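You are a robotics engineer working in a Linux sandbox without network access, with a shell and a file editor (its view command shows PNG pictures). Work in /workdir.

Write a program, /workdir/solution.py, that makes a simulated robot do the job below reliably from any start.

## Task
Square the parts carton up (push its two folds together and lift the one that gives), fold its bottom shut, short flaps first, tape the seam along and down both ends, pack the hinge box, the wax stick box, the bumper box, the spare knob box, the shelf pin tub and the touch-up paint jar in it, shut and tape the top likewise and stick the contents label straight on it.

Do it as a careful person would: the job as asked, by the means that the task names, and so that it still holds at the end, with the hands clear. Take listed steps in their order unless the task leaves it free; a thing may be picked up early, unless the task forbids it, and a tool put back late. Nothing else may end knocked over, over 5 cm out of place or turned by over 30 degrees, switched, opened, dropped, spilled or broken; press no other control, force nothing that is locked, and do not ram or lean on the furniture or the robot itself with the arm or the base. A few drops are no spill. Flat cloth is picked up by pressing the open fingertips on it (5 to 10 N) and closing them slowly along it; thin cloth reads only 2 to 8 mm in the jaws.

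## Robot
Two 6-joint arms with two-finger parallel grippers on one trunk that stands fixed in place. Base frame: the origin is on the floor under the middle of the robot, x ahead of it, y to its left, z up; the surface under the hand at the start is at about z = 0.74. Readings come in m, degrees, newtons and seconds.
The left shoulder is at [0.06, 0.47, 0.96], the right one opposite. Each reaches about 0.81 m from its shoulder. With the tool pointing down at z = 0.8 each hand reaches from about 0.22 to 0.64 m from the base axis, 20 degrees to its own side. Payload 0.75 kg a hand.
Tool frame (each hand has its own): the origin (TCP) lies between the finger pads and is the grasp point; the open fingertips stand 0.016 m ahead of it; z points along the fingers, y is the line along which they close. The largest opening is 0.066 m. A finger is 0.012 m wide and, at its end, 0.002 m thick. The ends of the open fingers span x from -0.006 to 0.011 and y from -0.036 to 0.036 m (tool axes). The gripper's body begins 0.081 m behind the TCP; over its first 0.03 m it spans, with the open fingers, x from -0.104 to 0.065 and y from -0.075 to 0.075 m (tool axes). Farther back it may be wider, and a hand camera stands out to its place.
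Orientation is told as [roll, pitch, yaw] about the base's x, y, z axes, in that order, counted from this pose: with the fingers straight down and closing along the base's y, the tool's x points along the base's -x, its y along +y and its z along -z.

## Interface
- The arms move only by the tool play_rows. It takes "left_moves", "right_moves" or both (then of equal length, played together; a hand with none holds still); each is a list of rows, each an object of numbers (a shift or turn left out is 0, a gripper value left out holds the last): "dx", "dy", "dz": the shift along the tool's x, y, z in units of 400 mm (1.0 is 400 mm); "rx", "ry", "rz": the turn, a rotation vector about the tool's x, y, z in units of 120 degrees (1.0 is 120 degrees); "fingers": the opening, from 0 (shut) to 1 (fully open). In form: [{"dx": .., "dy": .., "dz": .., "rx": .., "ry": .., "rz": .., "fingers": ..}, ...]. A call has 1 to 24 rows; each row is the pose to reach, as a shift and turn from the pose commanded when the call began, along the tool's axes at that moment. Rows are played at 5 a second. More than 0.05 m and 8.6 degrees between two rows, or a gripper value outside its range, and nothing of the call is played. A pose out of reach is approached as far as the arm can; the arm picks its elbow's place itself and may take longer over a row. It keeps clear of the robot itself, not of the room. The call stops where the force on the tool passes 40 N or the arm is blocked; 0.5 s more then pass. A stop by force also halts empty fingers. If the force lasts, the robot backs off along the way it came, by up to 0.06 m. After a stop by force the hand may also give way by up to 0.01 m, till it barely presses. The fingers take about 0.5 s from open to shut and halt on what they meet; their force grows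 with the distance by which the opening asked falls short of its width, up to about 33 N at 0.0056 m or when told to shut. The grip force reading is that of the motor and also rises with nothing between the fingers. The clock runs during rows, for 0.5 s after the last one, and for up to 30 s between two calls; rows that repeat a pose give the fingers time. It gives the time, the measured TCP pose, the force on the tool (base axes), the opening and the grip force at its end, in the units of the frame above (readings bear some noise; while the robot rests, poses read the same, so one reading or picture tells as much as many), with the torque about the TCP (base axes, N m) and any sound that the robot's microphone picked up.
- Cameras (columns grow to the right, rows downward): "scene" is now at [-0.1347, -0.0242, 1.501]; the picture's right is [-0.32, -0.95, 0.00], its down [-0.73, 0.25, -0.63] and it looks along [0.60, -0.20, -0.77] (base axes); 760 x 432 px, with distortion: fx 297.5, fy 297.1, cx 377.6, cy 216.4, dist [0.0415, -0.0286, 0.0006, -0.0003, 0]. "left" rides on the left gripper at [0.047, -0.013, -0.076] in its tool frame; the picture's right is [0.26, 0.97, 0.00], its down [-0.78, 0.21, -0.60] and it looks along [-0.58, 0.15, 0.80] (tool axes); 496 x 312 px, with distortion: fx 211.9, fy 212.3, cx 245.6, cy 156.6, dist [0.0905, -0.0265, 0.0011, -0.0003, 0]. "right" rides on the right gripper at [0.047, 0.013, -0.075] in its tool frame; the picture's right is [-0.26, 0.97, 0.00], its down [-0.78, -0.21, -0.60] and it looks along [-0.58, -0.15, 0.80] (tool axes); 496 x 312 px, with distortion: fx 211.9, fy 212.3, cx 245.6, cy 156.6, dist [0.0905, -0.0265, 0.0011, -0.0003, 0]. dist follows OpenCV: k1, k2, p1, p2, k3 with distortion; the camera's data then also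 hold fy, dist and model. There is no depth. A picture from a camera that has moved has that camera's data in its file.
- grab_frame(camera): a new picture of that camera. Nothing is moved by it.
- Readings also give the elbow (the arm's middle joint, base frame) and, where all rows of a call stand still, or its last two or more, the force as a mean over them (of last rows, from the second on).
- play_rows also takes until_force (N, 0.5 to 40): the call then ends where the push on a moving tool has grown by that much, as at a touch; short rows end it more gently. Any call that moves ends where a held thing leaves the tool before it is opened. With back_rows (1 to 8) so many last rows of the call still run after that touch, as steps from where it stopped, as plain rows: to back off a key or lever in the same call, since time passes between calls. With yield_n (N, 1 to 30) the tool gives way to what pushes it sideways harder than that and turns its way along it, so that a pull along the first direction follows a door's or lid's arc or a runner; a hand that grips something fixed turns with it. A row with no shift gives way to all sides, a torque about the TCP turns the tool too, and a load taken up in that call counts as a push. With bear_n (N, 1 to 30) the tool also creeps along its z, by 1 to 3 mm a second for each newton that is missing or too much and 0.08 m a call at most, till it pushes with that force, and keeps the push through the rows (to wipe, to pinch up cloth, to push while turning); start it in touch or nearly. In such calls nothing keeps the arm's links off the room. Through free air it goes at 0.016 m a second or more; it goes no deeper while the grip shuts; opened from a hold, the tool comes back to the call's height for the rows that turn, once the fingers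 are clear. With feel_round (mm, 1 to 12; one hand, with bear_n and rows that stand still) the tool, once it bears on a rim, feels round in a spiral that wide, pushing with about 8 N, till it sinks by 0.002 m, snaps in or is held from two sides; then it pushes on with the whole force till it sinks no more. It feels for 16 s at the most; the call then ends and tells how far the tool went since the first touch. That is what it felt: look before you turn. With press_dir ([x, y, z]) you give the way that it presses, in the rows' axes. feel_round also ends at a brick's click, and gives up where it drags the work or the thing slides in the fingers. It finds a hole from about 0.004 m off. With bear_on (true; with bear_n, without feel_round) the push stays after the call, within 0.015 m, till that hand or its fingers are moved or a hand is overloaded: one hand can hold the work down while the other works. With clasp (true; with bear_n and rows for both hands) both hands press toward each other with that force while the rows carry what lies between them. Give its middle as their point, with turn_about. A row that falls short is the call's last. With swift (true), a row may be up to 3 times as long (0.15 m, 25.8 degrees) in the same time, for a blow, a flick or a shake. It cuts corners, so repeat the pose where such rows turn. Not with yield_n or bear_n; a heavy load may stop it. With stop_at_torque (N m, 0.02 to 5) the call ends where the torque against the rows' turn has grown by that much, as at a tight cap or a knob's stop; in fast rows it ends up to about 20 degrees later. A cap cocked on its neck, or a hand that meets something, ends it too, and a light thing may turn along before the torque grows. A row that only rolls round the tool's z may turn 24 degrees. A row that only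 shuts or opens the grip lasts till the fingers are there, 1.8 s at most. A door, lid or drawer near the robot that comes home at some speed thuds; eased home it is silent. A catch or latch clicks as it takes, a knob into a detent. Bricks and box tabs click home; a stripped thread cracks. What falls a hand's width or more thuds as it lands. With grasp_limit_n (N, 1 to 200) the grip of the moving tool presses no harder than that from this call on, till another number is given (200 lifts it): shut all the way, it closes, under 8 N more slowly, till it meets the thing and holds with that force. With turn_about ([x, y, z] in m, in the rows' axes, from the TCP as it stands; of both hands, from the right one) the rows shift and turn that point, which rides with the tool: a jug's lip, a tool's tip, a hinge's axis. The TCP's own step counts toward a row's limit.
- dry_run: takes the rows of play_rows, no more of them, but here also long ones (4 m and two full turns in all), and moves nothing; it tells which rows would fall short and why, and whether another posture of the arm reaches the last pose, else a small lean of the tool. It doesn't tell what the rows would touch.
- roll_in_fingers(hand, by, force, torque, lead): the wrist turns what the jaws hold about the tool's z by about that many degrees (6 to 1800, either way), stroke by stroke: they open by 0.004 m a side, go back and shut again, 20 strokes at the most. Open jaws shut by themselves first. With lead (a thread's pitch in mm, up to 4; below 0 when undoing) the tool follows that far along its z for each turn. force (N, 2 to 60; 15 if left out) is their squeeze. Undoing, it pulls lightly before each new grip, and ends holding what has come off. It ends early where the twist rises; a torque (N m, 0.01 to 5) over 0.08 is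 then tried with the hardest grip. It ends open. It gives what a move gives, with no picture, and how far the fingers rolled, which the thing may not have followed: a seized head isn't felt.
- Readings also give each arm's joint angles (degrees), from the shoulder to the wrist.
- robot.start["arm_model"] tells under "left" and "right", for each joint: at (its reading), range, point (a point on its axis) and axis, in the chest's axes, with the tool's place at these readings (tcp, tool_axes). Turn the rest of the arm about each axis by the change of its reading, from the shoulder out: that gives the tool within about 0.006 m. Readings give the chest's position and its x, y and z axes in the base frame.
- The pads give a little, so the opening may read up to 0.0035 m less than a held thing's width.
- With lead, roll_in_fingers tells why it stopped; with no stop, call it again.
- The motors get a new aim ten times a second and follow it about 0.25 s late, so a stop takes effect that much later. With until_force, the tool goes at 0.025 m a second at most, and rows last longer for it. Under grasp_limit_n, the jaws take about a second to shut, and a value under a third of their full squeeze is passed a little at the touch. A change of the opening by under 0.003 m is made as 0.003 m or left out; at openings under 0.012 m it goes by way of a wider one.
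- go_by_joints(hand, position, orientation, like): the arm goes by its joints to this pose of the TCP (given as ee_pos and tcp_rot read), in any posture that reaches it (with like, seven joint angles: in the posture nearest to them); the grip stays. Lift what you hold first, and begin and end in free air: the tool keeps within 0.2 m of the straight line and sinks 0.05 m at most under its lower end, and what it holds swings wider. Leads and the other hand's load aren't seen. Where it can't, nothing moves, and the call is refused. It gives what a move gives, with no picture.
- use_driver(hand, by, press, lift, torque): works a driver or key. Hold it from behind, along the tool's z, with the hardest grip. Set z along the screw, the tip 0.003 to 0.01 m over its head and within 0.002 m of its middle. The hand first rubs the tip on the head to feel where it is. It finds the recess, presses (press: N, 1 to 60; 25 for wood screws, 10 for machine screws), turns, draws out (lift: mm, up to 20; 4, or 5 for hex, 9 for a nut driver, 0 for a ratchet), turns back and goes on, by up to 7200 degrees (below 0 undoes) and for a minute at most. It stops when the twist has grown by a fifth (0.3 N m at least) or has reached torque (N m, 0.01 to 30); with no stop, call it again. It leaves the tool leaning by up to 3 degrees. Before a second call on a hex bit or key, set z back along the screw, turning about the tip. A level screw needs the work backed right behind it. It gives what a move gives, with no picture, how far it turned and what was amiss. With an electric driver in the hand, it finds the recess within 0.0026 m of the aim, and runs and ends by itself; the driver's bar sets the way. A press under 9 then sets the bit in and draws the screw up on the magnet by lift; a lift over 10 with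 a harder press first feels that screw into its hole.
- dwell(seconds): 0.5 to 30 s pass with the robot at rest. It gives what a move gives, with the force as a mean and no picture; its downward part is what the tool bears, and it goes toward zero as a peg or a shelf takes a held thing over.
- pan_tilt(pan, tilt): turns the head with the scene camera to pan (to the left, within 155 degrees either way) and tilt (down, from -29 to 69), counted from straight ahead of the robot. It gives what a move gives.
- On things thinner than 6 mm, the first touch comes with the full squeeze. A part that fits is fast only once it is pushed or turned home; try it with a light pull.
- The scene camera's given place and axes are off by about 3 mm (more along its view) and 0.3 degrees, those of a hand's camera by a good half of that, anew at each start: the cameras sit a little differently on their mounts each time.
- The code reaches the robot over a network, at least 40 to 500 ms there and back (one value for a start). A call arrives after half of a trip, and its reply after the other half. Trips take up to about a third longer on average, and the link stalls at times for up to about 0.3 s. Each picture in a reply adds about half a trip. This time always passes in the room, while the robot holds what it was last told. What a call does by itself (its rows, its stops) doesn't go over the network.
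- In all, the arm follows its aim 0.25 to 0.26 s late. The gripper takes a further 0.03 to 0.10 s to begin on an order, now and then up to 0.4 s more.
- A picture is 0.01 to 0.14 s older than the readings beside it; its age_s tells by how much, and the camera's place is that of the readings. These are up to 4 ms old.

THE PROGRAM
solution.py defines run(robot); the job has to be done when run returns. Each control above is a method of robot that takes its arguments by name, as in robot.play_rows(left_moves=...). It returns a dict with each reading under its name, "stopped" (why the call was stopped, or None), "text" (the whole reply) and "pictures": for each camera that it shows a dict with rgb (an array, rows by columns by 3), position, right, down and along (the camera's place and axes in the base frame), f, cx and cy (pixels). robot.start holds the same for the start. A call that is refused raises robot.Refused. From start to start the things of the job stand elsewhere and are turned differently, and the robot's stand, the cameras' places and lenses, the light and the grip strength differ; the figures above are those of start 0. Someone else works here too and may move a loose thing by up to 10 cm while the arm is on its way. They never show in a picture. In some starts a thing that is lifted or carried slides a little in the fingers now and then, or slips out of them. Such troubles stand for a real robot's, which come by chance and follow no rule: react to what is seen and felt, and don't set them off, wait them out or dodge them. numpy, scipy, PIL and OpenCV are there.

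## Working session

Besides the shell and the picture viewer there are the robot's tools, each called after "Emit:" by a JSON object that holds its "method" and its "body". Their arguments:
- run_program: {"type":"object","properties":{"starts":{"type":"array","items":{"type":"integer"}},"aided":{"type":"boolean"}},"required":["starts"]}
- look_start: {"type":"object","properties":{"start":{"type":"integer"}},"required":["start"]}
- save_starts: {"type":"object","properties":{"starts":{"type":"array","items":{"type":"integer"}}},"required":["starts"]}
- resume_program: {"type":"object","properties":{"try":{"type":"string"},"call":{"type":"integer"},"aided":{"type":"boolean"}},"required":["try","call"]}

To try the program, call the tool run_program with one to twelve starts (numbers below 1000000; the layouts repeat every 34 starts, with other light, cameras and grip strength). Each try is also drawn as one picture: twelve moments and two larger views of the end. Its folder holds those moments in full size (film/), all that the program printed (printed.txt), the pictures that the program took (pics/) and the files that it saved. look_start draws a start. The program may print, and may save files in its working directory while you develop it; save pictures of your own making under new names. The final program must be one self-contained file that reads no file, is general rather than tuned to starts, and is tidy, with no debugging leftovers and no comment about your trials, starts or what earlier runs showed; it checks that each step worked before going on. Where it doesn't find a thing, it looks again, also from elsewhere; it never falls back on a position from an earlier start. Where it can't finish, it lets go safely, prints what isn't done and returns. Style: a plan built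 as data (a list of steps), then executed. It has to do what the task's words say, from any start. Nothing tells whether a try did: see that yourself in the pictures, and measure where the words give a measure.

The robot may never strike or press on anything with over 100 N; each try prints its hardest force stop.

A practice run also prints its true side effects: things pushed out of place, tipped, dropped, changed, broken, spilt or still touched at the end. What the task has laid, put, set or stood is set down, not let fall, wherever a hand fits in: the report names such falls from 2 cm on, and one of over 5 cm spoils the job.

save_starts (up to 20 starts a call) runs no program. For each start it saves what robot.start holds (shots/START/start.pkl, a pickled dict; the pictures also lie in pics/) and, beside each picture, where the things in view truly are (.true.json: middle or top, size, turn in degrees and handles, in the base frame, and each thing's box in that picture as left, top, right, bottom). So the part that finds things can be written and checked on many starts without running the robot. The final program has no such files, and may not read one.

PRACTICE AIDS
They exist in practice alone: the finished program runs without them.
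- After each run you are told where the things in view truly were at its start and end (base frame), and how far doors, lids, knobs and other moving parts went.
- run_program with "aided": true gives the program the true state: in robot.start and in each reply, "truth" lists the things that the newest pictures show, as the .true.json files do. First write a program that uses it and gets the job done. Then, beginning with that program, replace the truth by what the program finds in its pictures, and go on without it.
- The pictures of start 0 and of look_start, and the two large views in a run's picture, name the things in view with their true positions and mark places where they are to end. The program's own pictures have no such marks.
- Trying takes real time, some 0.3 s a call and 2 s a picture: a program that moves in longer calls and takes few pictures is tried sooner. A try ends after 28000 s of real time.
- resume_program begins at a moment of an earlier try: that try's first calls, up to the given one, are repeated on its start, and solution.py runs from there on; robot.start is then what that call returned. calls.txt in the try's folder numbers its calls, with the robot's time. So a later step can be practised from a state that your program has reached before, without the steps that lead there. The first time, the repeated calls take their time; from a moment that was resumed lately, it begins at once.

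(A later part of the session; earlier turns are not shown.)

```bash
cd /workdir; cmp solution.py /tmp/w/final_v4.py && echo same_as_v4; diff -rq src /tmp/w/src_v4; wc -l solution.py src/*.py; ls /tmp/w | head -80
```

```text
same_as_v4
  2805 solution.py
    10 src/calib.py
   169 src/cam.py
   110 src/carton.py
   449 src/core.py
    88 src/dev.py
   100 src/dev2.py
   288 src/finding.py
   140 src/old_skills.py
    92 src/plan.py
   909 src/skills.py
    72 src/steps0.py
    51 src/steps1.py
   127 src/things.py
   173 src/vision.py
   221 src/ways.py
   276 src/world.py
  6080 total
a.png
beta.py
c1.py
cal1.py
cal2.py
cal3.py
cal_116_start412.pkl
cv.py
d1.py
f1.py
final_v1.py
final_v2.py
final_v3.py
final_v4.py
g1.py
g412.py
gm.py
gm2.py
h32.py
h32b.py
h32c.py
i1.py
j.py
lab.py
lay.py
log.txt
m.png
marks.py
mc.py
mc2.py
mc3.py
mc_a.txt
mc_b.txt
mock.txt
o0.txt
o1
o1.txt
o2
p1.py
p2.py
ps.py
ps2.py
ps3.py
ps4.py
r918.png
r921.png
r924.png
s1.py
s2.py
s3.py
s4.py
scores.py
sol.py
sol_backup.py
src_v1
src_v2
src_v3
src_v4
t1.py
t10.py
t11.py
t12.py
t13.py
t14.py
t15.py
t16.py
t2.py
t20.py
t21.py
t22.py
t23.py
t24.py
t25.py
t26.py
t27.py
t28.py
t3.py
t30.py
t31.py
t32.py
```

```bash
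cd /workdir; cat /tmp/w/g412.py; grep -n "def " src/finding.py src/skills.py src/things.py | head -200
```

```text
import os; os.chdir('/workdir'); exec(open('tools.py').read().split('#END')[0]); loadall()
def rebuild(run,start):
    r=pickle.load(open(f'shots/{start}/start.pkl','rb')); mount={}
    for h in HANDS:
        p=np.array(r[h+'_ee_pos']); Rr=Rotation.from_euler('xyz',r[h+'_tcp_rot'],degrees=True).as_matrix()@DOWN; v=View(r['pictures'][h]); mount[h]=(Rr.T@(v.p-p),Rr.T@v.R)
    files=sorted(glob.glob(f'runs/{run}/pics/*.png'),key=lambda f:int(os.path.basename(f).split('_')[0]))
    def raw(f,near=None):
        cam=f.split('_')[-1][:-4]; v=View(loadpic(f)); q=None
        if cam in HANDS:
            Rt=v.R@mount[cam][1].T; MOUNT.update(NOMINAL); q=ik(cam,v.p-Rt@mount[cam][0],Rt)
        return cam,v,q
    shots=[raw(f) for f in files[3:20]]
    cache=f'/tmp/w/cal_{run}.pkl'
    if not os.path.exists(cache): pickle.dump(fit_calibration(shots,find_mark(shots[2][1])),open(cache,'wb'))
    fit,support=pickle.load(open(cache,'rb')); print(support,fit['mark'])
    def sight(f,other=False):
        cam,v,q=raw(f); MOUNT.update(fit['mount'])
        if q is not None:
            q=other_wrist(q) if other else q
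            v.carry(fk(cam,q,NOMINAL),fk(cam,q+fit['offset'][cam])); B=arm_balls(cam,q+fit['offset'][cam],.066)
        else: B=arm_balls('right',ik('right',*REST['right']),.066)
        v.p,v.R=v.adjusted(fit['camera'][cam]); return Sight(v,B)
    def best(f):
        S=[sight(f,o) for o in ((False,True) if 'scene' not in f else (False,))]
        return max(S,key=lambda s:len(tape_sightings(s,fit['mark'],0.008)[0]))
    return fit,best
if __name__=='__main__':
    fit,best=rebuild('116_start412',412); P='runs/116_start412/pics/'
    K=Carton(vec(.461,-.104,0)-.085*heading(22),-68,UPRIGHT,(90,90))
    V={n:best(P+n+'.png') for n in ('915_scene','918_right','921_right','924_right')}
    pickle.dump(({n:v.__dict__ for n,v in V.items()},fit),open('/tmp/w/v412.pkl','wb'))
    region=((0.15,fit['mark'][1]-0.55),(0.8,0.15))
    for second in (None,'918_right','921_right','924_right'):
        views=[V['915_scene']]+([V[second]] if second else [])
        fits=[fit_gun(g,views,K.blocks()) for v in views for g in guess_fallen_gun(v,*region)]
        print(second,[(g.roll,g.spin,round(g.yaw),g.handle.round(3).tolist(),round(s,2)) for g,s in sorted(fits,key=lambda f:-f[1])[:5]])
src/finding.py:5:def fit_item(item, views, blocks):
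src/finding.py:7:    def moved(x):
src/finding.py:10:    def shape(x):
src/finding.py:14:    def edges(view, points):
src/finding.py:24:def filling(item, view):
src/finding.py:34:def likeness(item, view):
src/finding.py:45:def find_item(name, view, low, high, blocks):
src/finding.py:56:    def is_free(item):
src/finding.py:73:def level_shape(points):
src/finding.py:81:def find_label(view, low, high, level=LABEL_LEVEL, yaw=0.0):
src/finding.py:91:def fit_label(feeder, views):
src/finding.py:92:    def sheet(x):
src/finding.py:101:def fit_hanging_label(pinch, axes, side, view):
src/finding.py:103:    def sheet(x):
src/finding.py:115:def find_card(view, mark):
src/finding.py:126:def find_gun(view, low, high):
src/finding.py:134:def gun_edges(view, points):
src/finding.py:138:def fallen_gun_edges(view, points):
src/finding.py:142:def fit_gun(gun, views, blocks=()):
src/finding.py:143:    def moved(x):
src/finding.py:152:def guess_fallen_gun(view, low, high):
src/finding.py:159:    def guess(rest, yaw, shift):
src/finding.py:164:    def suits(gun):
src/finding.py:172:def fit_grip(points, edges, grip, pose, views, reaches):
src/finding.py:174:    def changed(x):
src/finding.py:177:    def shape(x):
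src/finding.py:191:def pivot_between(a, b):
src/finding.py:195:def find_flat(view, low, high):
src/finding.py:205:def fit_flat(flat, views):
src/finding.py:212:def fit_carton(carton, views, reaches=(0.016, 0.008, 0.004)):
src/finding.py:213:    def moved(x):
src/finding.py:222:def find_carton(carton, view):
src/finding.py:239:def seek_carton(carton, view):
src/finding.py:246:def tape_contrast(view, K, along, up):
src/finding.py:256:    def __init__(self, views, mark):
src/finding.py:271:    def room(self, points):
src/finding.py:276:def share_inside(item, K, view):
src/skills.py:9:    def __init__(self, robot):
src/skills.py:15:    def scene(self, pan=-10, tilt=52):
src/skills.py:22:    def rest(self, *hands):
src/skills.py:29:    def calibrate(self):
src/skills.py:46:    def use_calibration(self, fit):
src/skills.py:55:    def map_bench(self):
src/skills.py:61:    def survey(self):
src/skills.py:71:    def search(self, what, find, fit, pans):
src/skills.py:83:    def see_feeder(self):
src/skills.py:89:    def see_gun(self):
src/skills.py:94:    def see_flat(self):
src/skills.py:96:        def find(view):
src/skills.py:100:        def fit(flat, views):
src/skills.py:108:    def note_item(self, item):
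src/skills.py:111:    def all_but(self, name):
src/skills.py:117:    def note_items(self, view, names, least=0.15):
src/skills.py:130:    def look_for_lost(self):
src/skills.py:144:    def pick_way(item, grip):
src/skills.py:148:    def rate_grip(self, hand, item, grip):
src/skills.py:151:    def ranked_grips(self, hand, item, grips):
src/skills.py:157:    def see_item(self, hand, known):
src/skills.py:171:    def pick(self, hand, name, choose):
src/skills.py:206:    def check_holding(self, hand):
src/skills.py:211:    def lower(self, hand, pose):
src/skills.py:216:    def set_down(self, hand, item, grip):
src/skills.py:228:    def can_be_packed(self, item):
src/skills.py:231:    def free_spot(self, hand, item, grip, places, yaws, margin, suits):
src/skills.py:243:    def move_item(self, hand, name, grips, *where):
src/skills.py:247:        def choose(item):
src/skills.py:259:    def aside(self):
src/skills.py:263:    def leaves_all_in_reach(self, spot):
src/skills.py:270:    def bring_nearer(self, name):
src/skills.py:284:    def set_aside(self, name, suits):
src/skills.py:292:    def clear_one(self):
src/skills.py:308:    def note_carton(self, carton):
src/skills.py:312:    def see_carton(self):
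src/skills.py:321:    def get_ready(self, see, ways, fingers):
src/skills.py:336:    def squaring_ratings(self, flat):
src/skills.py:346:    def slide_flat(self):
src/skills.py:364:    def square(self):
src/skills.py:366:        def ways(flat):
src/skills.py:392:    def check_square(self):
src/skills.py:398:    def carry_ratings(self, K, goal):
src/skills.py:405:    def stands_well(self, ratings):
src/skills.py:411:    def see_placed_carton(self):
src/skills.py:417:    def room_on_bench(self, K):
src/skills.py:421:    def best_place(self, ratings, places, stance, anyway=False):
src/skills.py:431:    def relocate(self, ratings, rating, goal):
src/skills.py:439:    def carry(self, goal):
src/skills.py:471:    def closing_ratings(self, K):
src/skills.py:488:    def bring_to_closing_place(self, stance):
src/skills.py:493:    def lag(self, hand):
src/skills.py:497:    def fold(self, kind):
src/skills.py:518:    def press(self, way, fingers):
src/skills.py:523:    def lift_off(self, hand):
src/skills.py:527:    def gun_ways(self, gun, grip=GUN_GRIP):
src/skills.py:540:    def take_gun(self):
src/skills.py:564:    def hold_gun(self, grip):
src/skills.py:569:    def see_gun_in_hand(self, trust=0.3):
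src/skills.py:580:    def return_gun(self):
src/skills.py:594:    def see_fallen_gun(self):
src/skills.py:611:    def righting_options(self, gun):
src/skills.py:622:    def righting_ratings(self, gun, goal, axes):
src/skills.py:630:    def restore_gun(self):
src/skills.py:658:    def roll(self, way):
src/skills.py:664:    def start_strip(self, K):
src/skills.py:681:    def finish_strip(self, K):
src/skills.py:688:    def tape(self):
src/skills.py:710:    def check_tape(self):
src/skills.py:726:    def rate_berth(self, K, item, grip):
src/skills.py:729:    def packing_ratings(self, K):
src/skills.py:737:    def grip_worths(self, item):
src/skills.py:742:    def bring_to_packing_place(self):
src/skills.py:747:    def packing_grip(self, item):
src/skills.py:753:    def pack(self, name):
src/skills.py:754:        def choose(item):
src/skills.py:774:    def lower_in(self, way):
src/skills.py:786:    def put_in(self, item, grip):
src/skills.py:813:    def best_turn(self, K):
src/skills.py:815:        def ratings(turn):
src/skills.py:822:    def label_ratings(self, K):
src/skills.py:828:    def bring_to_labelling_place(self):
src/skills.py:841:    def take_label(self):
src/skills.py:862:    def label_pivot(self, hand):
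src/skills.py:874:    def lay_label(self):
src/skills.py:890:    def press_label(self):
src/things.py:14:    def __init__(self, name, foot, yaw, size=None):
src/things.py:20:    def upright(self):
src/things.py:23:    def on_its_side(self):
src/things.py:26:    def blocks(self):
src/things.py:32:    def points(self):
src/things.py:37:    def symmetries(self):
src/things.py:41:    def fingers(self, spare):
src/things.py:44:    def grip(self, tilt, along=0.0):
src/things.py:48:    def balls(self, grip):
src/things.py:61:def packing_grips(item):
src/things.py:65:def square_grips(item):
src/things.py:69:def slanting_grips(item):
src/things.py:82:    def __init__(self, middle, yaw, level):
src/things.py:85:    def blocks(self):
src/things.py:88:    def label_blocks(self):
src/things.py:102:def in_tool(balls, grip):
src/things.py:117:    def __init__(self, handle, yaw, roll=0, spin=0):
src/things.py:122:    def at(self, points):
src/things.py:125:    def blocks(self):
```

```bash
cd /workdir; sed -n 120,190p src/finding.py; sed -n 92,127p src/things.py; sed -n 525,725p src/skills.py
```

```text
                     np.vstack([edge - 0.008 * X, edge - 0.02 * X, 1.2 * edge[[0, 1, 2, -3, -2, -1]] + 0.006 * X]), range(-27, 28, 3))
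    if score < 0.25:
        return block(mark + vec(0.28, 0.05, 0.13), (0.2, 0.56, 0.26))
    return block(vec(*x[:2], TABLE + 0.13) + 0.1 * heading(x[2]), (0.2, 0.44, 0.26), rot(Z, x[2]))


def find_gun(view, low, high):
    xs, ys = grid(low, high, 0.003)
    plus = np.vstack([ring(HUB, 0.025), border((0.11, 0.006), 5) + 0.005 * X])
    minus = np.vstack([ring(HUB, 0.048), border((0.15, 0.075), 5)])
    x, score = match(view.top_view(view.tint("red"), xs, ys, GUN_LEVEL + 0.02), xs, ys, plus, minus, range(-60, 61, 4))
    return Gun(x, x[2]), score


def gun_edges(view, points):
    return [("red", outline(view, points[:18]) + outline(view, points[18:], 18))]


def fallen_gun_edges(view, points):
    return [("orange", outline(view, points[:36])), ("red", outline(view, points[36:], 36))]


def fit_gun(gun, views, blocks=()):
    def moved(x):
        return Gun(x, wrap(x[2]), gun.roll, gun.spin)

    points, edges = (np.vstack([GUN_ROLL, GUN_RED[18:]]), fallen_gun_edges) if gun.roll else (GUN_RED, gun_edges)
    x, share = fit_shape(lambda x: moved(x).at(points), edges, [*gun.handle[:2], gun.yaw], LEVEL_SPREAD, views, (0.014, 0.007, 0.003),
                         lambda x: blocks)
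    return moved(x), share


def guess_fallen_gun(view, low, high):
    """For each way in which the gun can rest, the places that suit the picture best; it is found by its handle."""
    xs, ys = grid(low, high, 0.003)
    bar = np.linspace(-0.05 * X, 0.05 * X, 12)
    x, _ = match(view.top_view(view.tint("red"), xs, ys, GUN_LEVEL), xs, ys, bar, np.vstack([bar + 0.035 * Y, bar - 0.035 * Y]), range(0, 180, 6))
    ray = vec(*x[:2], GUN_LEVEL) - view.p

    def guess(rest, yaw, shift):
        gun = Gun(x, yaw, *rest)
        handle = view.p + ray * (gun.at(shift * X)[2] - view.p[2]) / ray[2] - shift * gun.axes[:, 0]
        return Gun(handle, yaw, *rest)

    def suits(gun):
        parts = ("red", 1.1 * bar + 0.005 * X, 1), ("orange", ring(HUB * [1, 1, 0], 0.045), 0.6), ("red", 0.2 * bar - 0.078 * X, -0.5)
        return sum(weight * view.sample(view.tint(tint), view.project(gun.at(points))).mean() for tint, points, weight in parts)

    return [gun for rest in GUN_RESTS
            for gun in sorted((guess(rest, *way) for way in product(range(-180, 180, 8), (-0.02, 0.005, 0.03))), key=suits)[-3:]]


def fit_grip(points, edges, grip, pose, views, reaches):
    """A grip as the pictures show it: the thing may have slid and pivoted between the fingers of a hand at this pose."""
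    def changed(x):
        return grip[0] + vec(x[0], 0, x[1]), rot(Y, x[2]) @ grip[1]

    def shape(x):
        p, axes = changed(x)
        return pose[0] + (points - p) @ axes @ pose[1].T

    fits = []
    for slides, pivots in (((0,), (0, -12, 12, -26, 26)), ((-0.022, -0.045), range(-54, 55, 18))):
        fits += [fit_shape(shape, edges, [slide, 0.0002 * abs(pivot), pivot], vec(0.01, 0.01, 15), views, reaches)
                 for slide, pivot in product(slides, pivots)]
        if max(share for _, share in fits) > 0.5:
            break
    x, share = best_fit(fits)
    return changed(x), share


ROLLER, HUB, RIM, GUN_LEVEL = vec(0.2355, -0.0348, 0), vec(0.128, 0.0286, 0.024), vec(0.128, 0.0795, -0.029), TABLE + 0.029
GUN_RED = np.vstack([ring(HUB, 0.0353)] + [corners(block((0.0075, 0, 0), (0.1245, *size))) for size in ((0.018, 0.027), (0.011, 0.034))])
GUN_ROLL = np.vstack([ring(HUB * [1, 1, side], 0.0525) for side in (1, -1)])
GUN_HULL = np.vstack([GUN_ROLL * [1, 1, 0.029 / 0.024], GUN_RED[18:], corners(block(ROLLER, (0.025, 0.025, 0.05)))])
GUN_GRIP = (vec(0.056, 0, 0.003), aim(0, 90, 180))
GUN_BALLS = np.array([(x, 0, 0, 0.018) for x in np.linspace(-0.05, 0.08, 6)]
                     + [(*(HUB * [1, 1, 0] + 0.025 * heading(a)), 0.03) for a in range(0, 360, 60)]
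                     + [(0.2376, -0.0348, z, 0.0125) for z in (-0.016, 0, 0.016)] + [(0.2, -0.02, 0, 0.02)])


def in_tool(balls, grip):
    return np.column_stack([(balls[:, :3] - grip[0]) @ grip[1], balls[:, 3]])


GUN_HELD = in_tool(GUN_BALLS, GUN_GRIP)


GUN_RESTS = (0, 0), (-90, -21), (-90, 47), (90, 7), (180, 0)


class Gun:
    """The tape gun on the bench: the middle of its handle, a level direction, its roll about that and its spin about its own axle.

    It belongs on its side, with neither roll nor spin; after a fall it may stand on edge or lie on its other side."""

    def __init__(self, handle, yaw, roll=0, spin=0):
        self.yaw, self.roll, self.spin = yaw, roll, spin
        self.axes = rot(Z, yaw) @ rot(X, roll) @ rot(Z, spin)
        self.handle = vec(*handle[:2], TABLE - (GUN_HULL @ self.axes[2]).min())

    def at(self, points):
        return self.handle + points @ self.axes.T

    def blocks(self):
        return [block(self.handle + self.axes @ centre, size, self.axes)
                for centre, size in ((vec(0.01, 0, 0), (0.14, 0.02, 0.036)), (vec(0.165, 0.017, 0), (0.17, 0.125, 0.058)))]
        self.trace({hand: [(p + 0.01 * Z, axes), (p + 0.035 * Z - 0.025 * axes[:, 2], axes)]}, step=0.008)

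    def gun_ways(self, gun, grip=GUN_GRIP):
        """The ways down to the gun and up with it, with the least tilt that the wrist allows."""
        for tilt in range(6, 24, 2):
            down, up = gun_way(gun, grip, tilt), raising_way(gun, grip, tilt)
            try:
                margin, path = postures_for(R, down + up)[0]
            except OutOfReach:
                continue
            if min(margin, *(joint_margin(q - self.arm[R].offset) for q in path)) > 2.5:
                print('  tilt', tilt)  # DEV
                return down, up
        raise OutOfReach("the right hand does not reach the tape gun")

    def take_gun(self):
        self.restore_gun()
        self.rest(R)
        gun = self.get_ready(self.see_gun, lambda gun: {R: sum(self.gun_ways(gun), [])}, {R: 0.7})
        self.settle(R)
        seen, share = fit_gun(gun, [self.look(R)]); check(self, "tape gun", seen, share)
        self.gun = seen if share > 0.5 else gun
        (above, near, at), up = self.gun_ways(self.gun)
        self.go(R, *near)
        self.settle(R)
        self.go(R, *at, step=0.015)
        self.settle(R, 0.003, 1); show(self, R, 'gun')
        width = self.grip(R, 0); print('  gun', width, self.reply['right_grip_force'])
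        if not 0.014 < width < 0.036:
            self.grip(R, 0.7)
            self.go(R, *above)
            raise Trouble("the fingers missed the tape gun's handle")
        del self.things["gun"]
        self.gun_home = self.gun
        self.hold_gun(GUN_GRIP)
        self.trace({R: up[:1]}, step=0.006); show(self, R); self.look(R); true_grip(self, GUN_GRIP)
        self.trace({R: up[1:-1]}, step=0.015); show(self, R); true_grip(self, GUN_GRIP)
        self.trace({R: up[-1:]}, step=0.015); show(self, R); true_grip(self, GUN_GRIP)

    def hold_gun(self, grip):
        self.gun_grip, self.held[R] = grip, in_tool(GUN_BALLS, grip)
        self.arm[R].load = 4.3, (vec(0.11, 0.01, 0) - grip[0]) @ grip[1]
        self.arm[R].point = (ROLLER - grip[0]) @ grip[1]

    def see_gun_in_hand(self, trust=0.3):
        """How the gun sits in the fingers. A small change is trusted only so far, as the pictures hardly tell it."""
        self.check_holding(R)
        views = [self.look(R), self.scene(-25)]
        (p, axes), share = fit_grip(GUN_RED, gun_edges, self.gun_grip, self.pose(R), views, (0.012, 0.006, 0.003))
        print('  gun grip', p, turn_of(axes @ GUN_GRIP[1].T).round(1), round(share, 2)); true_grip(self, self.gun_grip)  # DEV
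        if share > 0.3:
            known, seen = (vec(p[0], *self.gun_grip[0][1:]), self.gun_grip[1]), (p, rot(Y, -2.6) @ axes)
            self.hold_gun(between(known, seen, trust if pivot_between(known, seen) < 7 else 1))
        return self.gun_grip

    def return_gun(self):
        down, up = self.gun_ways(self.gun)
        self.make_ready(R, (down + up)[::-1])
        grip = self.see_gun_in_hand()
        down, up = self.gun_ways(self.gun, grip if pivot_between(grip, GUN_GRIP) < 15 else (grip[0], GUN_GRIP[1]))
        self.go(R, *raised(up[-2], 0.015))
        self.settle(R)
        self.trace({R: up[-2::-1]}, step=0.012); show(self, R)
        self.let_go(R)
        self.trace({R: [between(up[0], down[-1], 0.5)]})
        self.grip(R, 0.7)
        self.trace({R: down[-2::-1]})
        self.things["gun"] = self.gun.blocks()

    def see_fallen_gun(self):
        """Unless the head camera shows the gun lying on its side, the right hand's camera looks too, from above."""
        region, blocks = ((0.15, self.mark[1] - 0.55), (0.8, 0.15)), self.things["carton"]
        self.rest(R)
        views = [self.scene(-35)]
        for y in (-0.3, -0.15, -0.45, None):
            fits = [fit_gun(guess, views, blocks) for view in views for guess in guess_fallen_gun(view, *region)]
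            gun, share = max(fits, key=lambda fit: fit[1] + (fit[0].roll == 0 and fit[1] > 0.85))
            print('  fallen', [(g.roll, g.spin, round(g.yaw), round(s, 2)) for g, s in sorted(fits, key=lambda fit: -fit[1])[:7]], gun.handle); check(self, "tape gun", gun, share)  # DEV
            self.things["gun"] = gun.blocks()
            if share > (0.85 if gun.roll == 0 else 1) or len(views) > 1 and share > 0.65:
                return gun
            if y is not None:
                y = np.clip(gun.at(HUB)[1], -0.55, -0.1) if len(views) == 1 else y
                views[1:] = [self.view_from(R, vec(0.36, y - 0.06, 1.13), vec(0.42, y, TABLE))]
        raise Trouble("cannot find the tape gun")

    def righting_options(self, gun):
        """Goals and grips for the next move that brings the gun toward lying in its place: off its back, off its edge, or home."""
        rolls = {0: [0], -90: [-28], 90: [28], 180: [-105, 105]}[gun.roll]
        places = [(self.gun_home.handle, self.gun_home.yaw)] * (gun.roll == 0) + places_round(
            0.39, self.mark[1] - 0.26, -gun.spin, (-0.036, 0.06, -0.03, 0.12), (0, 20, -20))[::5]
        dip = -np.degrees(np.arcsin(gun.axes[2, 0]))
        for place, yaw in places:
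            for turn, roll, flip, lean in product((0, 1), rolls, (180, 0), (0, 15, -15, 30, -30)):
                shortest = wrap(yaw - gun.yaw)
                yield Gun(place, gun.yaw + shortest - turn * np.copysign(360, shortest), roll, gun.spin), aim(gun.yaw, 90 + dip + lean, flip)

    def righting_ratings(self, gun, goal, axes):
        down, along, away, guns = righting_way(gun, goal, axes)
        swept = np.vstack([each.at(GUN_HULL[::3]) for each in guns])
        stack = stacked(self.blocks(("gun", "bench")))
        yield distances(swept, stack).min() + max(0, 0.02 - distances(gun.at(GUN_HULL), stack).min())
        yield min(each.at(HUB)[1] for each in guns) - self.mark[1] + 0.43
        yield self.rate(R, down + along + away, 0.8, ("gun", "bench"))

    def restore_gun(self):
        """See that the gun lies as it did; if it has fallen, turn it onto its side and bring it back."""
        for _ in range(7 if self.gun_home else 0):
            gun, home = self.see_fallen_gun(), self.gun_home
            if gun.roll == 0 and np.linalg.norm(gun.at(HUB) - home.at(HUB)) < 0.03 and abs(wrap(gun.yaw - home.yaw)) < 12:
                self.gun_home = None
                return
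            rating, move = best_of(self.righting_options(gun), lambda move: self.righting_ratings(gun, *move), 0.008)
            if rating < -0.005:
                break
            print('  righting', move[0].handle, move[0].yaw, move[0].roll, turn_of(move[1] @ DOWN).round())  # DEV
            down, along, away, _ = righting_way(gun, *move)
            self.make_ready(R, down + along + away, 1)
            self.settle(R)
            self.trace({R: down[1:]}, step=0.015)
            if self.grip(R, 0) > 0.012:
                print('  gun', self.arm[R].opening)  # DEV
                self.arm[R].load = 4.3, np.zeros(3)
                self.trace({R: along}, step=0.015, turn=4); show(self, R)
            else:
                away = down[-2::-1]
            self.let_go(R)
            self.grip(R, 1)
            self.trace({R: away}, step=0.012)
            self.things["gun"] = move[0].blocks()
        if self.gun_home:
            raise Trouble("the tape gun is not back in its place")

    def roll(self, way):
        for point in way:
            self.trace({R: [point]}, step=0.01); print(self.n, gun_true(self, self.carton, self.gun_grip))
        if not self.arm[R].push.any():
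            self.settle(R)

    def start_strip(self, K):
        """Roll the tape up the far wall; once its end sticks, it is heard ripping off the roll."""
        grip = self.see_gun_in_hand(0.75)
        if (pivot_between(grip, GUN_GRIP) > 15 or np.linalg.norm(grip[0] - GUN_GRIP[0]) > 0.02
                or self.reach(R, sum(tape_ways(K, grip), [])) < 0.002):
            raise Trouble("the tape gun has turned in the fingers")
        for force in (self.tape_force, 11):
            approach, up, over, on, *_ = tape_ways(K, grip, force)
            self.roll(approach)
            self.heard = ""
            self.roll(up)
            if "rip" in self.heard:
                self.roll(over)
                self.roll(on)
                return
        raise Trouble("the tape does not stick")

    def finish_strip(self, K):
        ways = tape_ways(K, self.see_gun_in_hand(), self.tape_force)[4:]
        if self.reach(R, sum(ways, [])) < 0.002:
            raise Trouble("the tape gun has turned in the fingers")
        for way in ways:
            self.roll(way)

    def tape(self):
        """The left hand holds the flaps shut until the tape does, and then steadies the carton."""
        K = self.see_placed_carton()
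        if self.taped == K.stance:
            return
        self.rest(L)
        self.take_gun()
        way = sum(tape_ways(K, self.gun_grip), [])
        self.glide(R, way[0])
        self.make_ready(R, way)
        K = self.get_ready(self.see_placed_carton, lambda K: {L: hold_way(K)}, {L: 1})
        self.press(hold_way(K), 1)
        self.note_carton(K.with_flaps(90, 90))
        K = self.see_carton()
        self.start_strip(K)
        self.lift_off(L)
        self.press(side_hold_way(K), 0)
        self.finish_strip(K)
        self.taped = K.stance
        self.lift_off(L)
        self.return_gun()

    def check_tape(self):
        """Each hand's camera looks at its end of the strip."""
        self.rest(L)
        K = self.see_carton()
        for hand, side in ((R, 1), (L, -1)):
            view = self.view_from(hand, K.at(side * 0.27, 0, 0.12), K.at(side * 0.1, 0, -0.02))
            places = [(side * along, 0.002) for along in (0.01, 0.04, 0.07, 0.1)] + [(side * 0.124, up) for up in (-0.012, -0.022, -0.032)]
            print('  tape', [round(tape_contrast(view, K, side * .124, -d / 100), 1) for d in range(1, 8)])  # DEV
            if any(tape_contrast(view, K, *place) < 0.15 for place in places):
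                self.taped, self.tape_force = None, min(self.tape_force + 1.5, 8)
                raise Trouble("the tape does not run along the whole seam and down both ends")


# ---------------------------------------------------------------- packing and labelling

class Packer(Sealer):
```

```bash
cd /workdir; cat src/vision.py; cat src/plan.py; tail -30 runs/116_start412/printed.txt
```

```text
# ---------------------------------------------------------------- fitting shapes to pictures

# A tint is the least of some sums of a pixel's redness, blueness and lightness, counted from those of the bench, and one.
TINTS = {"blue": [(0, 2.0, 0, -0.4)], "green": [(-1.7, 0, 0, 0), (-1.7, -1.7, 0, 0)], "yellow": [(0, -1.8, 0, 0), (-2.7, -1.8, 0, 0)],
         "orange": [(3.3, 0, 0, -0.1)], "red": [(1.1, 1.1, 0, -0.15), (2.0, 0, 0, -0.3)], "grey": [(0, 4.5, 0, 0), (0, -4.5, 0, 3.0)],
         "dark": [(0, 4.5, -0.9, -0.3), (0, -4.5, 0, 3.0)], "bright": [(0, 4.5, 0, 0), (0, 0, 1.5, 0)],
         "white": [(0, 4.5, 0, 0), (0, -4.5, 0, 3.0), (0, 0, 1.0, 0.7)], "wood": [(4, 0, 0, 1.3), (-4, 0, 0, 1.4), (0, 4, 0, 1.6), (0, -6, 0, 1.4)]}


class Sight(View):
    """A view that knows its colours and where the arms stand in its way."""

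    def __init__(self, view, balls):
        self.__dict__.update(view.__dict__)
        self.balls, self.maps = balls, {}
        logs = np.log(cv2.GaussianBlur(self.rgb.astype(np.float32), (0, 0), 0.6) + 8)
        red, blue, light = logs[..., 0] - logs[..., 1], logs[..., 2] - logs[..., 1], logs.mean(2)
        wood = (np.abs(red - 0.24) < 0.16) & (np.abs(blue + 0.42) < 0.18) & (light > 4.4)
        usual = (0.215, -0.39, 4.95)
        self.red, self.blue, self.light = (m - (np.median(m[wood]) if wood.mean() > 0.05 else u) for m, u in zip((red, blue, light), usual))

    def balance(self, points):
        """Count the colours from those at these points, such as a carton's shaded floor."""
        pixels, self.maps = self.project(points), {}
        self.red, self.blue, self.light = (m - np.median(self.sample(m, pixels)) for m in (self.red, self.blue, self.light))

    def tint(self, name):
        """How much each pixel has of a colour, from 0 to 1."""
        if name not in self.maps:
            sums = [a * self.red + b * self.blue + c * self.light + d for a, b, c, d in TINTS[name]]
            self.maps[name] = np.clip(np.min(sums, 0), 0, 1).astype(np.float32)
        return self.maps[name]

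    def sees(self, points, blocks=()):
        """Which points lie in the picture, with neither an arm nor one of the blocks before them."""
        rays = points - self.p
        far = np.linalg.norm(rays, axis=1)
        rays = rays / far[:, None]
        centres, radii = self.balls[0] - self.p, self.balls[1] + 0.003
        along = rays @ centres.T
        hidden = ((centres ** 2).sum(1) - along ** 2 < radii ** 2) & (along > 0) & (along < far[:, None])
        seen = self.shows(self.project(points), 3) & ~hidden[:, np.linalg.norm(centres, axis=1) > radii + 0.004].any(1)
        for centre, R, half in blocks:
            ends = (np.stack([-half, half])[:, None] - (self.p - centre) @ R) / (rays @ R + 1e-12)
            enter, leave = ends.min(0).max(1), ends.max(0).min(1)
            seen &= ~((enter < leave) & (enter > 0) & (enter < far - 0.012))
        return seen


def corners(b):
    return b[0] + (np.array([(x, y, z) for x in (-1, 1) for y in (-1, 1) for z in (-1, 1)]) * b[2]) @ b[1].T


def ring(centre, radius):
    return centre + radius * np.array([heading(a) for a in range(0, 360, 20)])


def outline(view, points, first=0):
    """The edges round a convex part, as pairs of indices counted from first."""
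    hull = first + cv2.convexHull(view.project(points).astype(np.float32), returnPoints=False)[:, 0]
    return list(zip(hull, np.roll(hull, -1)))


def edge_points(view, points, edges, blocks=(), spacing=4.0):
    """Visible places along the edges: their weights on the points, their pixels and the edges' normals there."""
    pixels, rows, directions = view.project(points), [], []
    for a, b in edges:
        n = int(np.clip(np.linalg.norm(pixels[a] - pixels[b]) / spacing, 1, 24))
        weights = np.zeros((n, len(points)))
        weights[:, b] = (np.arange(n) + 0.5) / n
        weights[:, a] = 1 - weights[:, b]
        rows.append(weights)
        directions += [points[b] - points[a]] * n
    weights = np.vstack(rows)
    seen = view.sees(weights @ points, blocks)
    places = weights[seen] @ points
    at = view.project(places)
    along = view.project(places + 0.01 * np.array(directions)[seen]) - at
    return weights[seen], at, along[:, ::-1] * [1, -1] / (np.linalg.norm(along, axis=1)[:, None] + 1e-9)


def edge_strength(view, tint, at, normals, offsets):
    """How much like an edge the picture is at offsets (half a pixel apart) along the normals.

    For a tint that is its fall toward the outside, for "line" a dark line, for "any" a step or line in the brightness."""
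    wide = np.r_[offsets[0] - np.arange(4, 0, -1) / 2, offsets, offsets[-1] + np.arange(1, 5) / 2]
    across = at[:, None] + wide[:, None] * normals[:, None]
    image, along = view.tint(tint) if tint in TINTS else view.light, normals[:, None, ::-1] * [1, -1]
    profile = np.mean([view.sample(image, across + k * along) for k in ((-1, 0, 1) if tint in TINTS else (-2, -1, 0, 1, 2))], 0)
    step = profile[:, 2:-6] - profile[:, 6:-2]
    if tint in TINTS:
        return np.maximum(step, 0)
    line = (profile[:, :-8] + profile[:, 8:]) / 2 - profile[:, 4:-4]
    return 4 * np.tanh((np.hypot(step, line) if tint == "any" else 1.5 * np.maximum(line, 0)) / 0.6)


def fit_shape(shape, edges, x, spread, views, reaches, blocks=lambda x: ()):
    """Parameters near x for which the points shape(x) fit the pictures, and the share of their edges that is found there.

    edges(view, points) gives pairs of a tint and its edges; reaches are the ever shorter distances searched, in metres."""
    x, first = np.array(x, float), np.array(x, float)

    def misfit(x, found):
        points = shape(x)
        return np.concatenate([((view.project(weights @ points) - at) * normals).sum(1) for view, weights, at, normals in found] + [np.zeros(0)])

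    for reach in reaches:
        points, found, looked = shape(x), [], 0
        for view in views:
            span = np.ceil(2 * max(1.5, reach * view.f[0] / np.linalg.norm(points.mean(0) - view.p))) / 2
            offsets = np.arange(-span, span + 0.1, 0.5)
            for tint, pairs in edges(view, points):
                weights, at, normals = edge_points(view, points, pairs, blocks(x))
                looked += len(at)
                if len(at):
                    strength = edge_strength(view, tint, at, normals, offsets)
                    best = (strength * np.exp(-0.7 * (offsets / span) ** 2)).argmax(1)
                    near = strength ** 4 * (np.abs(offsets - offsets[best, None]) < 1.6)
                    good = strength[np.arange(len(at)), best] > 0.17
                    shift = (near @ offsets) / (near.sum(1) + 1e-12)
                    found.append((view, weights[good], (at + shift[:, None] * normals)[good], normals[good]))
        for _ in range(4):
            off = misfit(x, found)
            slopes = np.column_stack([(misfit(x + 0.02 * step, found) - off) / 0.02 for step in np.diag(spread)])
            weighted = slopes.T / (1 + (off / max(0.7, span / 4)) ** 2)
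            x -= spread * np.linalg.solve(weighted @ slopes + np.eye(len(x)), weighted @ off + (x - first) / spread)
    return x, float((np.abs(misfit(x, found)) < 1.3).sum() / max(looked, 12))


def best_fit(fits):
    return max(fits, key=lambda fit: fit[1])


def in_and_around(view, points):
    """Pixels within the outline of the points, and in a band round it."""
    hull = cv2.convexHull(view.project(points).astype(np.float32))[:, 0]
    middle, rim = hull.mean(0), np.vstack([hull + k * (np.roll(hull, 1, 0) - hull) for k in (0, 0.33, 0.67)])
    return [middle + np.array(k)[:, None, None] * (rim - middle) for k in ((0.3, 0.55, 0.7, 0.82), (1.3, 1.5))]


def contrast(top, step, plus, minus, yaw):
    """For each place in a top view: how much higher that is at the points plus than at the points minus, turned by yaw."""
    points = np.vstack([plus, minus])
    weights = np.r_[np.full(len(plus), 1 / len(plus)), np.full(len(minus), -1 / len(minus))]
    half = int(np.linalg.norm(points[:, :2], axis=1).max() / step) + 2
    template = np.zeros((2 * half + 1,) * 2, np.float32)
    np.add.at(template, tuple(np.round((points @ rot(Z, yaw).T)[:, :2] / step).astype(int).T + half), weights)
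    return cv2.filter2D(top, -1, template, borderType=cv2.BORDER_CONSTANT)


def match(top, xs, ys, plus, minus, yaws):
    """Place and yaw at which a top view has the most contrast, and that contrast."""
    scores = np.array([contrast(top, xs[1] - xs[0], plus, minus, yaw) for yaw in yaws])
    k, i, j = np.unravel_index(scores.argmax(), scores.shape)
    return vec(xs[i], ys[j], yaws[k]), float(scores.max())


def grid(low, high, step):
    return np.arange(low[0], high[0], step), np.arange(low[1], high[1], step)


def border(size, count=16):
    """Points round a level rectangle."""
    ends = corners(block(np.zeros(3), (*size, 0)))[[0, 2, 6, 4]]
    return np.vstack([np.linspace(a, b, count, endpoint=False) for a, b in zip(ends, np.roll(ends, 1, 0))])


def peaks(image, count, apart):
    """Indices of the highest places of an image."""
    rows, columns = np.nonzero((image == ndimage.maximum_filter(image, apart)) & (image > 0.08))
    return sorted(zip(rows, columns), key=lambda at: -image[at])[:count]


# ---------------------------------------------------------------- the plan

class Job(Labeller):
    def empty_hands(self):
        """Stop pressing, and put down what the hands hold."""
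        for hand in HANDS:
            if self.arm[hand].push.any():
                self.lift_off(hand)
        if "gun" not in self.things and self.held[R] is not None:
            self.return_gun()
        for hand, (item, grip) in self.carried.items():
            if item.name not in self.things and item.name not in self.packed and self.held[hand] is not None:
                self.set_down(hand, item, grip)

    def look_round(self):
        """Find the loose items again."""
        loose = [name for name in self.items if name not in self.packed]
        for name in loose:
            self.note_item(self.items[name])
        if loose:
            self.note_items(self.scene(10), loose)
        if self.gun_home and self.held[R] is None:
            self.see_fallen_gun()
        if self.items and self.held[L] is None:
            self.look_for_lost()

    def look_for_carton(self, before):
        """Find the carton again, as it is thought to be or as it was before."""
        if before is not None:
            view = self.scene()
            carton, share = best_fit(seek_carton(guess, view) for guess in (before, self.carton))
            check(self, "carton", carton, share)  # DEV
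            self.note_carton(carton if share > 0.8 else before)

    def attempt(self, action, *arguments):
        """Whatever goes wrong in an action, the job must get the chance to let go safely."""
        try:
            action(self, *arguments)
        except Exception as trouble:
            print("Trouble:", trouble if isinstance(trouble, Trouble) else repr(trouble))
            self.cramped |= isinstance(trouble, OutOfReach)
            if not isinstance(trouble, Trouble): import traceback; print('CRASH', traceback.format_exc()); builtins.print('CRASH', repr(trouble))  # DEV
            return False
        return True

    def carry_out(self, step):
        """Do a step; after any trouble, clear the hands, look again and start it anew."""
        before, self.cramped = self.carton, False
        for _ in range(step.tries):
            if all(self.attempt(*action) for action in step.actions):
                return True
            for action in ((Job.empty_hands,), (Job.rest,), (Job.look_round,), (Job.look_for_carton, before)):
                self.attempt(*action)
        return False


Step = namedtuple("Step", "what actions tries vital", defaults=(4, True))


def closing(end, stance):
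    place = Job.bring_to_closing_place, stance
    return [Step(f"fold the {end} shut, short flaps first", [place, (Job.fold, "short"), (Job.fold, "long")]),
            Step(f"tape the {end}", [place, (Job.tape,), (Job.check_tape,)], 5),
            Step("put the tape gun back", [(Job.restore_gun,)], 2, vital=False)]


PLAN = [
    Step("calibrate the arms and cameras", [(Job.calibrate,)], 2),
    Step("find the things", [(Job.survey,)]),
    *(Step("set the items aside", [(Job.clear_one,)], 5) for _ in ITEMS),
    Step("square the carton up", [(Job.slide_flat,), (Job.square,), (Job.check_square,)], 5),
    Step("stand the carton bottom up", [(Job.bring_to_closing_place, ON_FLAPS)]),
    *closing("bottom", ON_FLAPS),
    Step("turn the carton over", [(Job.bring_to_packing_place,)]),
    *(Step(f"pack the {name}", [(Job.bring_to_packing_place,), (Job.pack, name)], 5) for name in BERTHS),
    *closing("top", UPRIGHT),
    Step("lay the label on", [(Job.take_label,), (Job.lay_label,)]),
    Step("press the label on, straight", [(Job.press_label,)], 2),
]


def run(robot):
    MOUNT.update(NOMINAL)
    job = Job(robot)
    left = []
    for step in PLAN:
        if any(missed.vital for missed in left) or not job.carry_out(step):
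            left.append(step)
    job.attempt(Job.rest)
    print("Not done: " + "; ".join(dict.fromkeys(step.what for step in left)) if left else "The carton is packed, taped and labelled.")
Trouble: the fingers missed the wax stick box
Trouble: something slipped out of the left hand
Trouble: something slipped out of the right hand
Trouble: cannot find the tape gun
Trouble: cannot find the tape gun
Trouble: cannot find the tape gun
Trouble: cannot find the tape gun
Trouble: cannot find the tape gun
Trouble: there is no place for the carton that both hands can reach
Trouble: cannot find the tape gun
Trouble: there is no place for the carton that both hands can reach
Trouble: cannot find the tape gun
Trouble: there is no place for the carton that both hands can reach
Trouble: cannot find the tape gun
Trouble: there is no place for the carton that both hands can reach
Trouble: cannot find the tape gun
Not done: put the tape gun back; lay the label on; press the label on, straight
```

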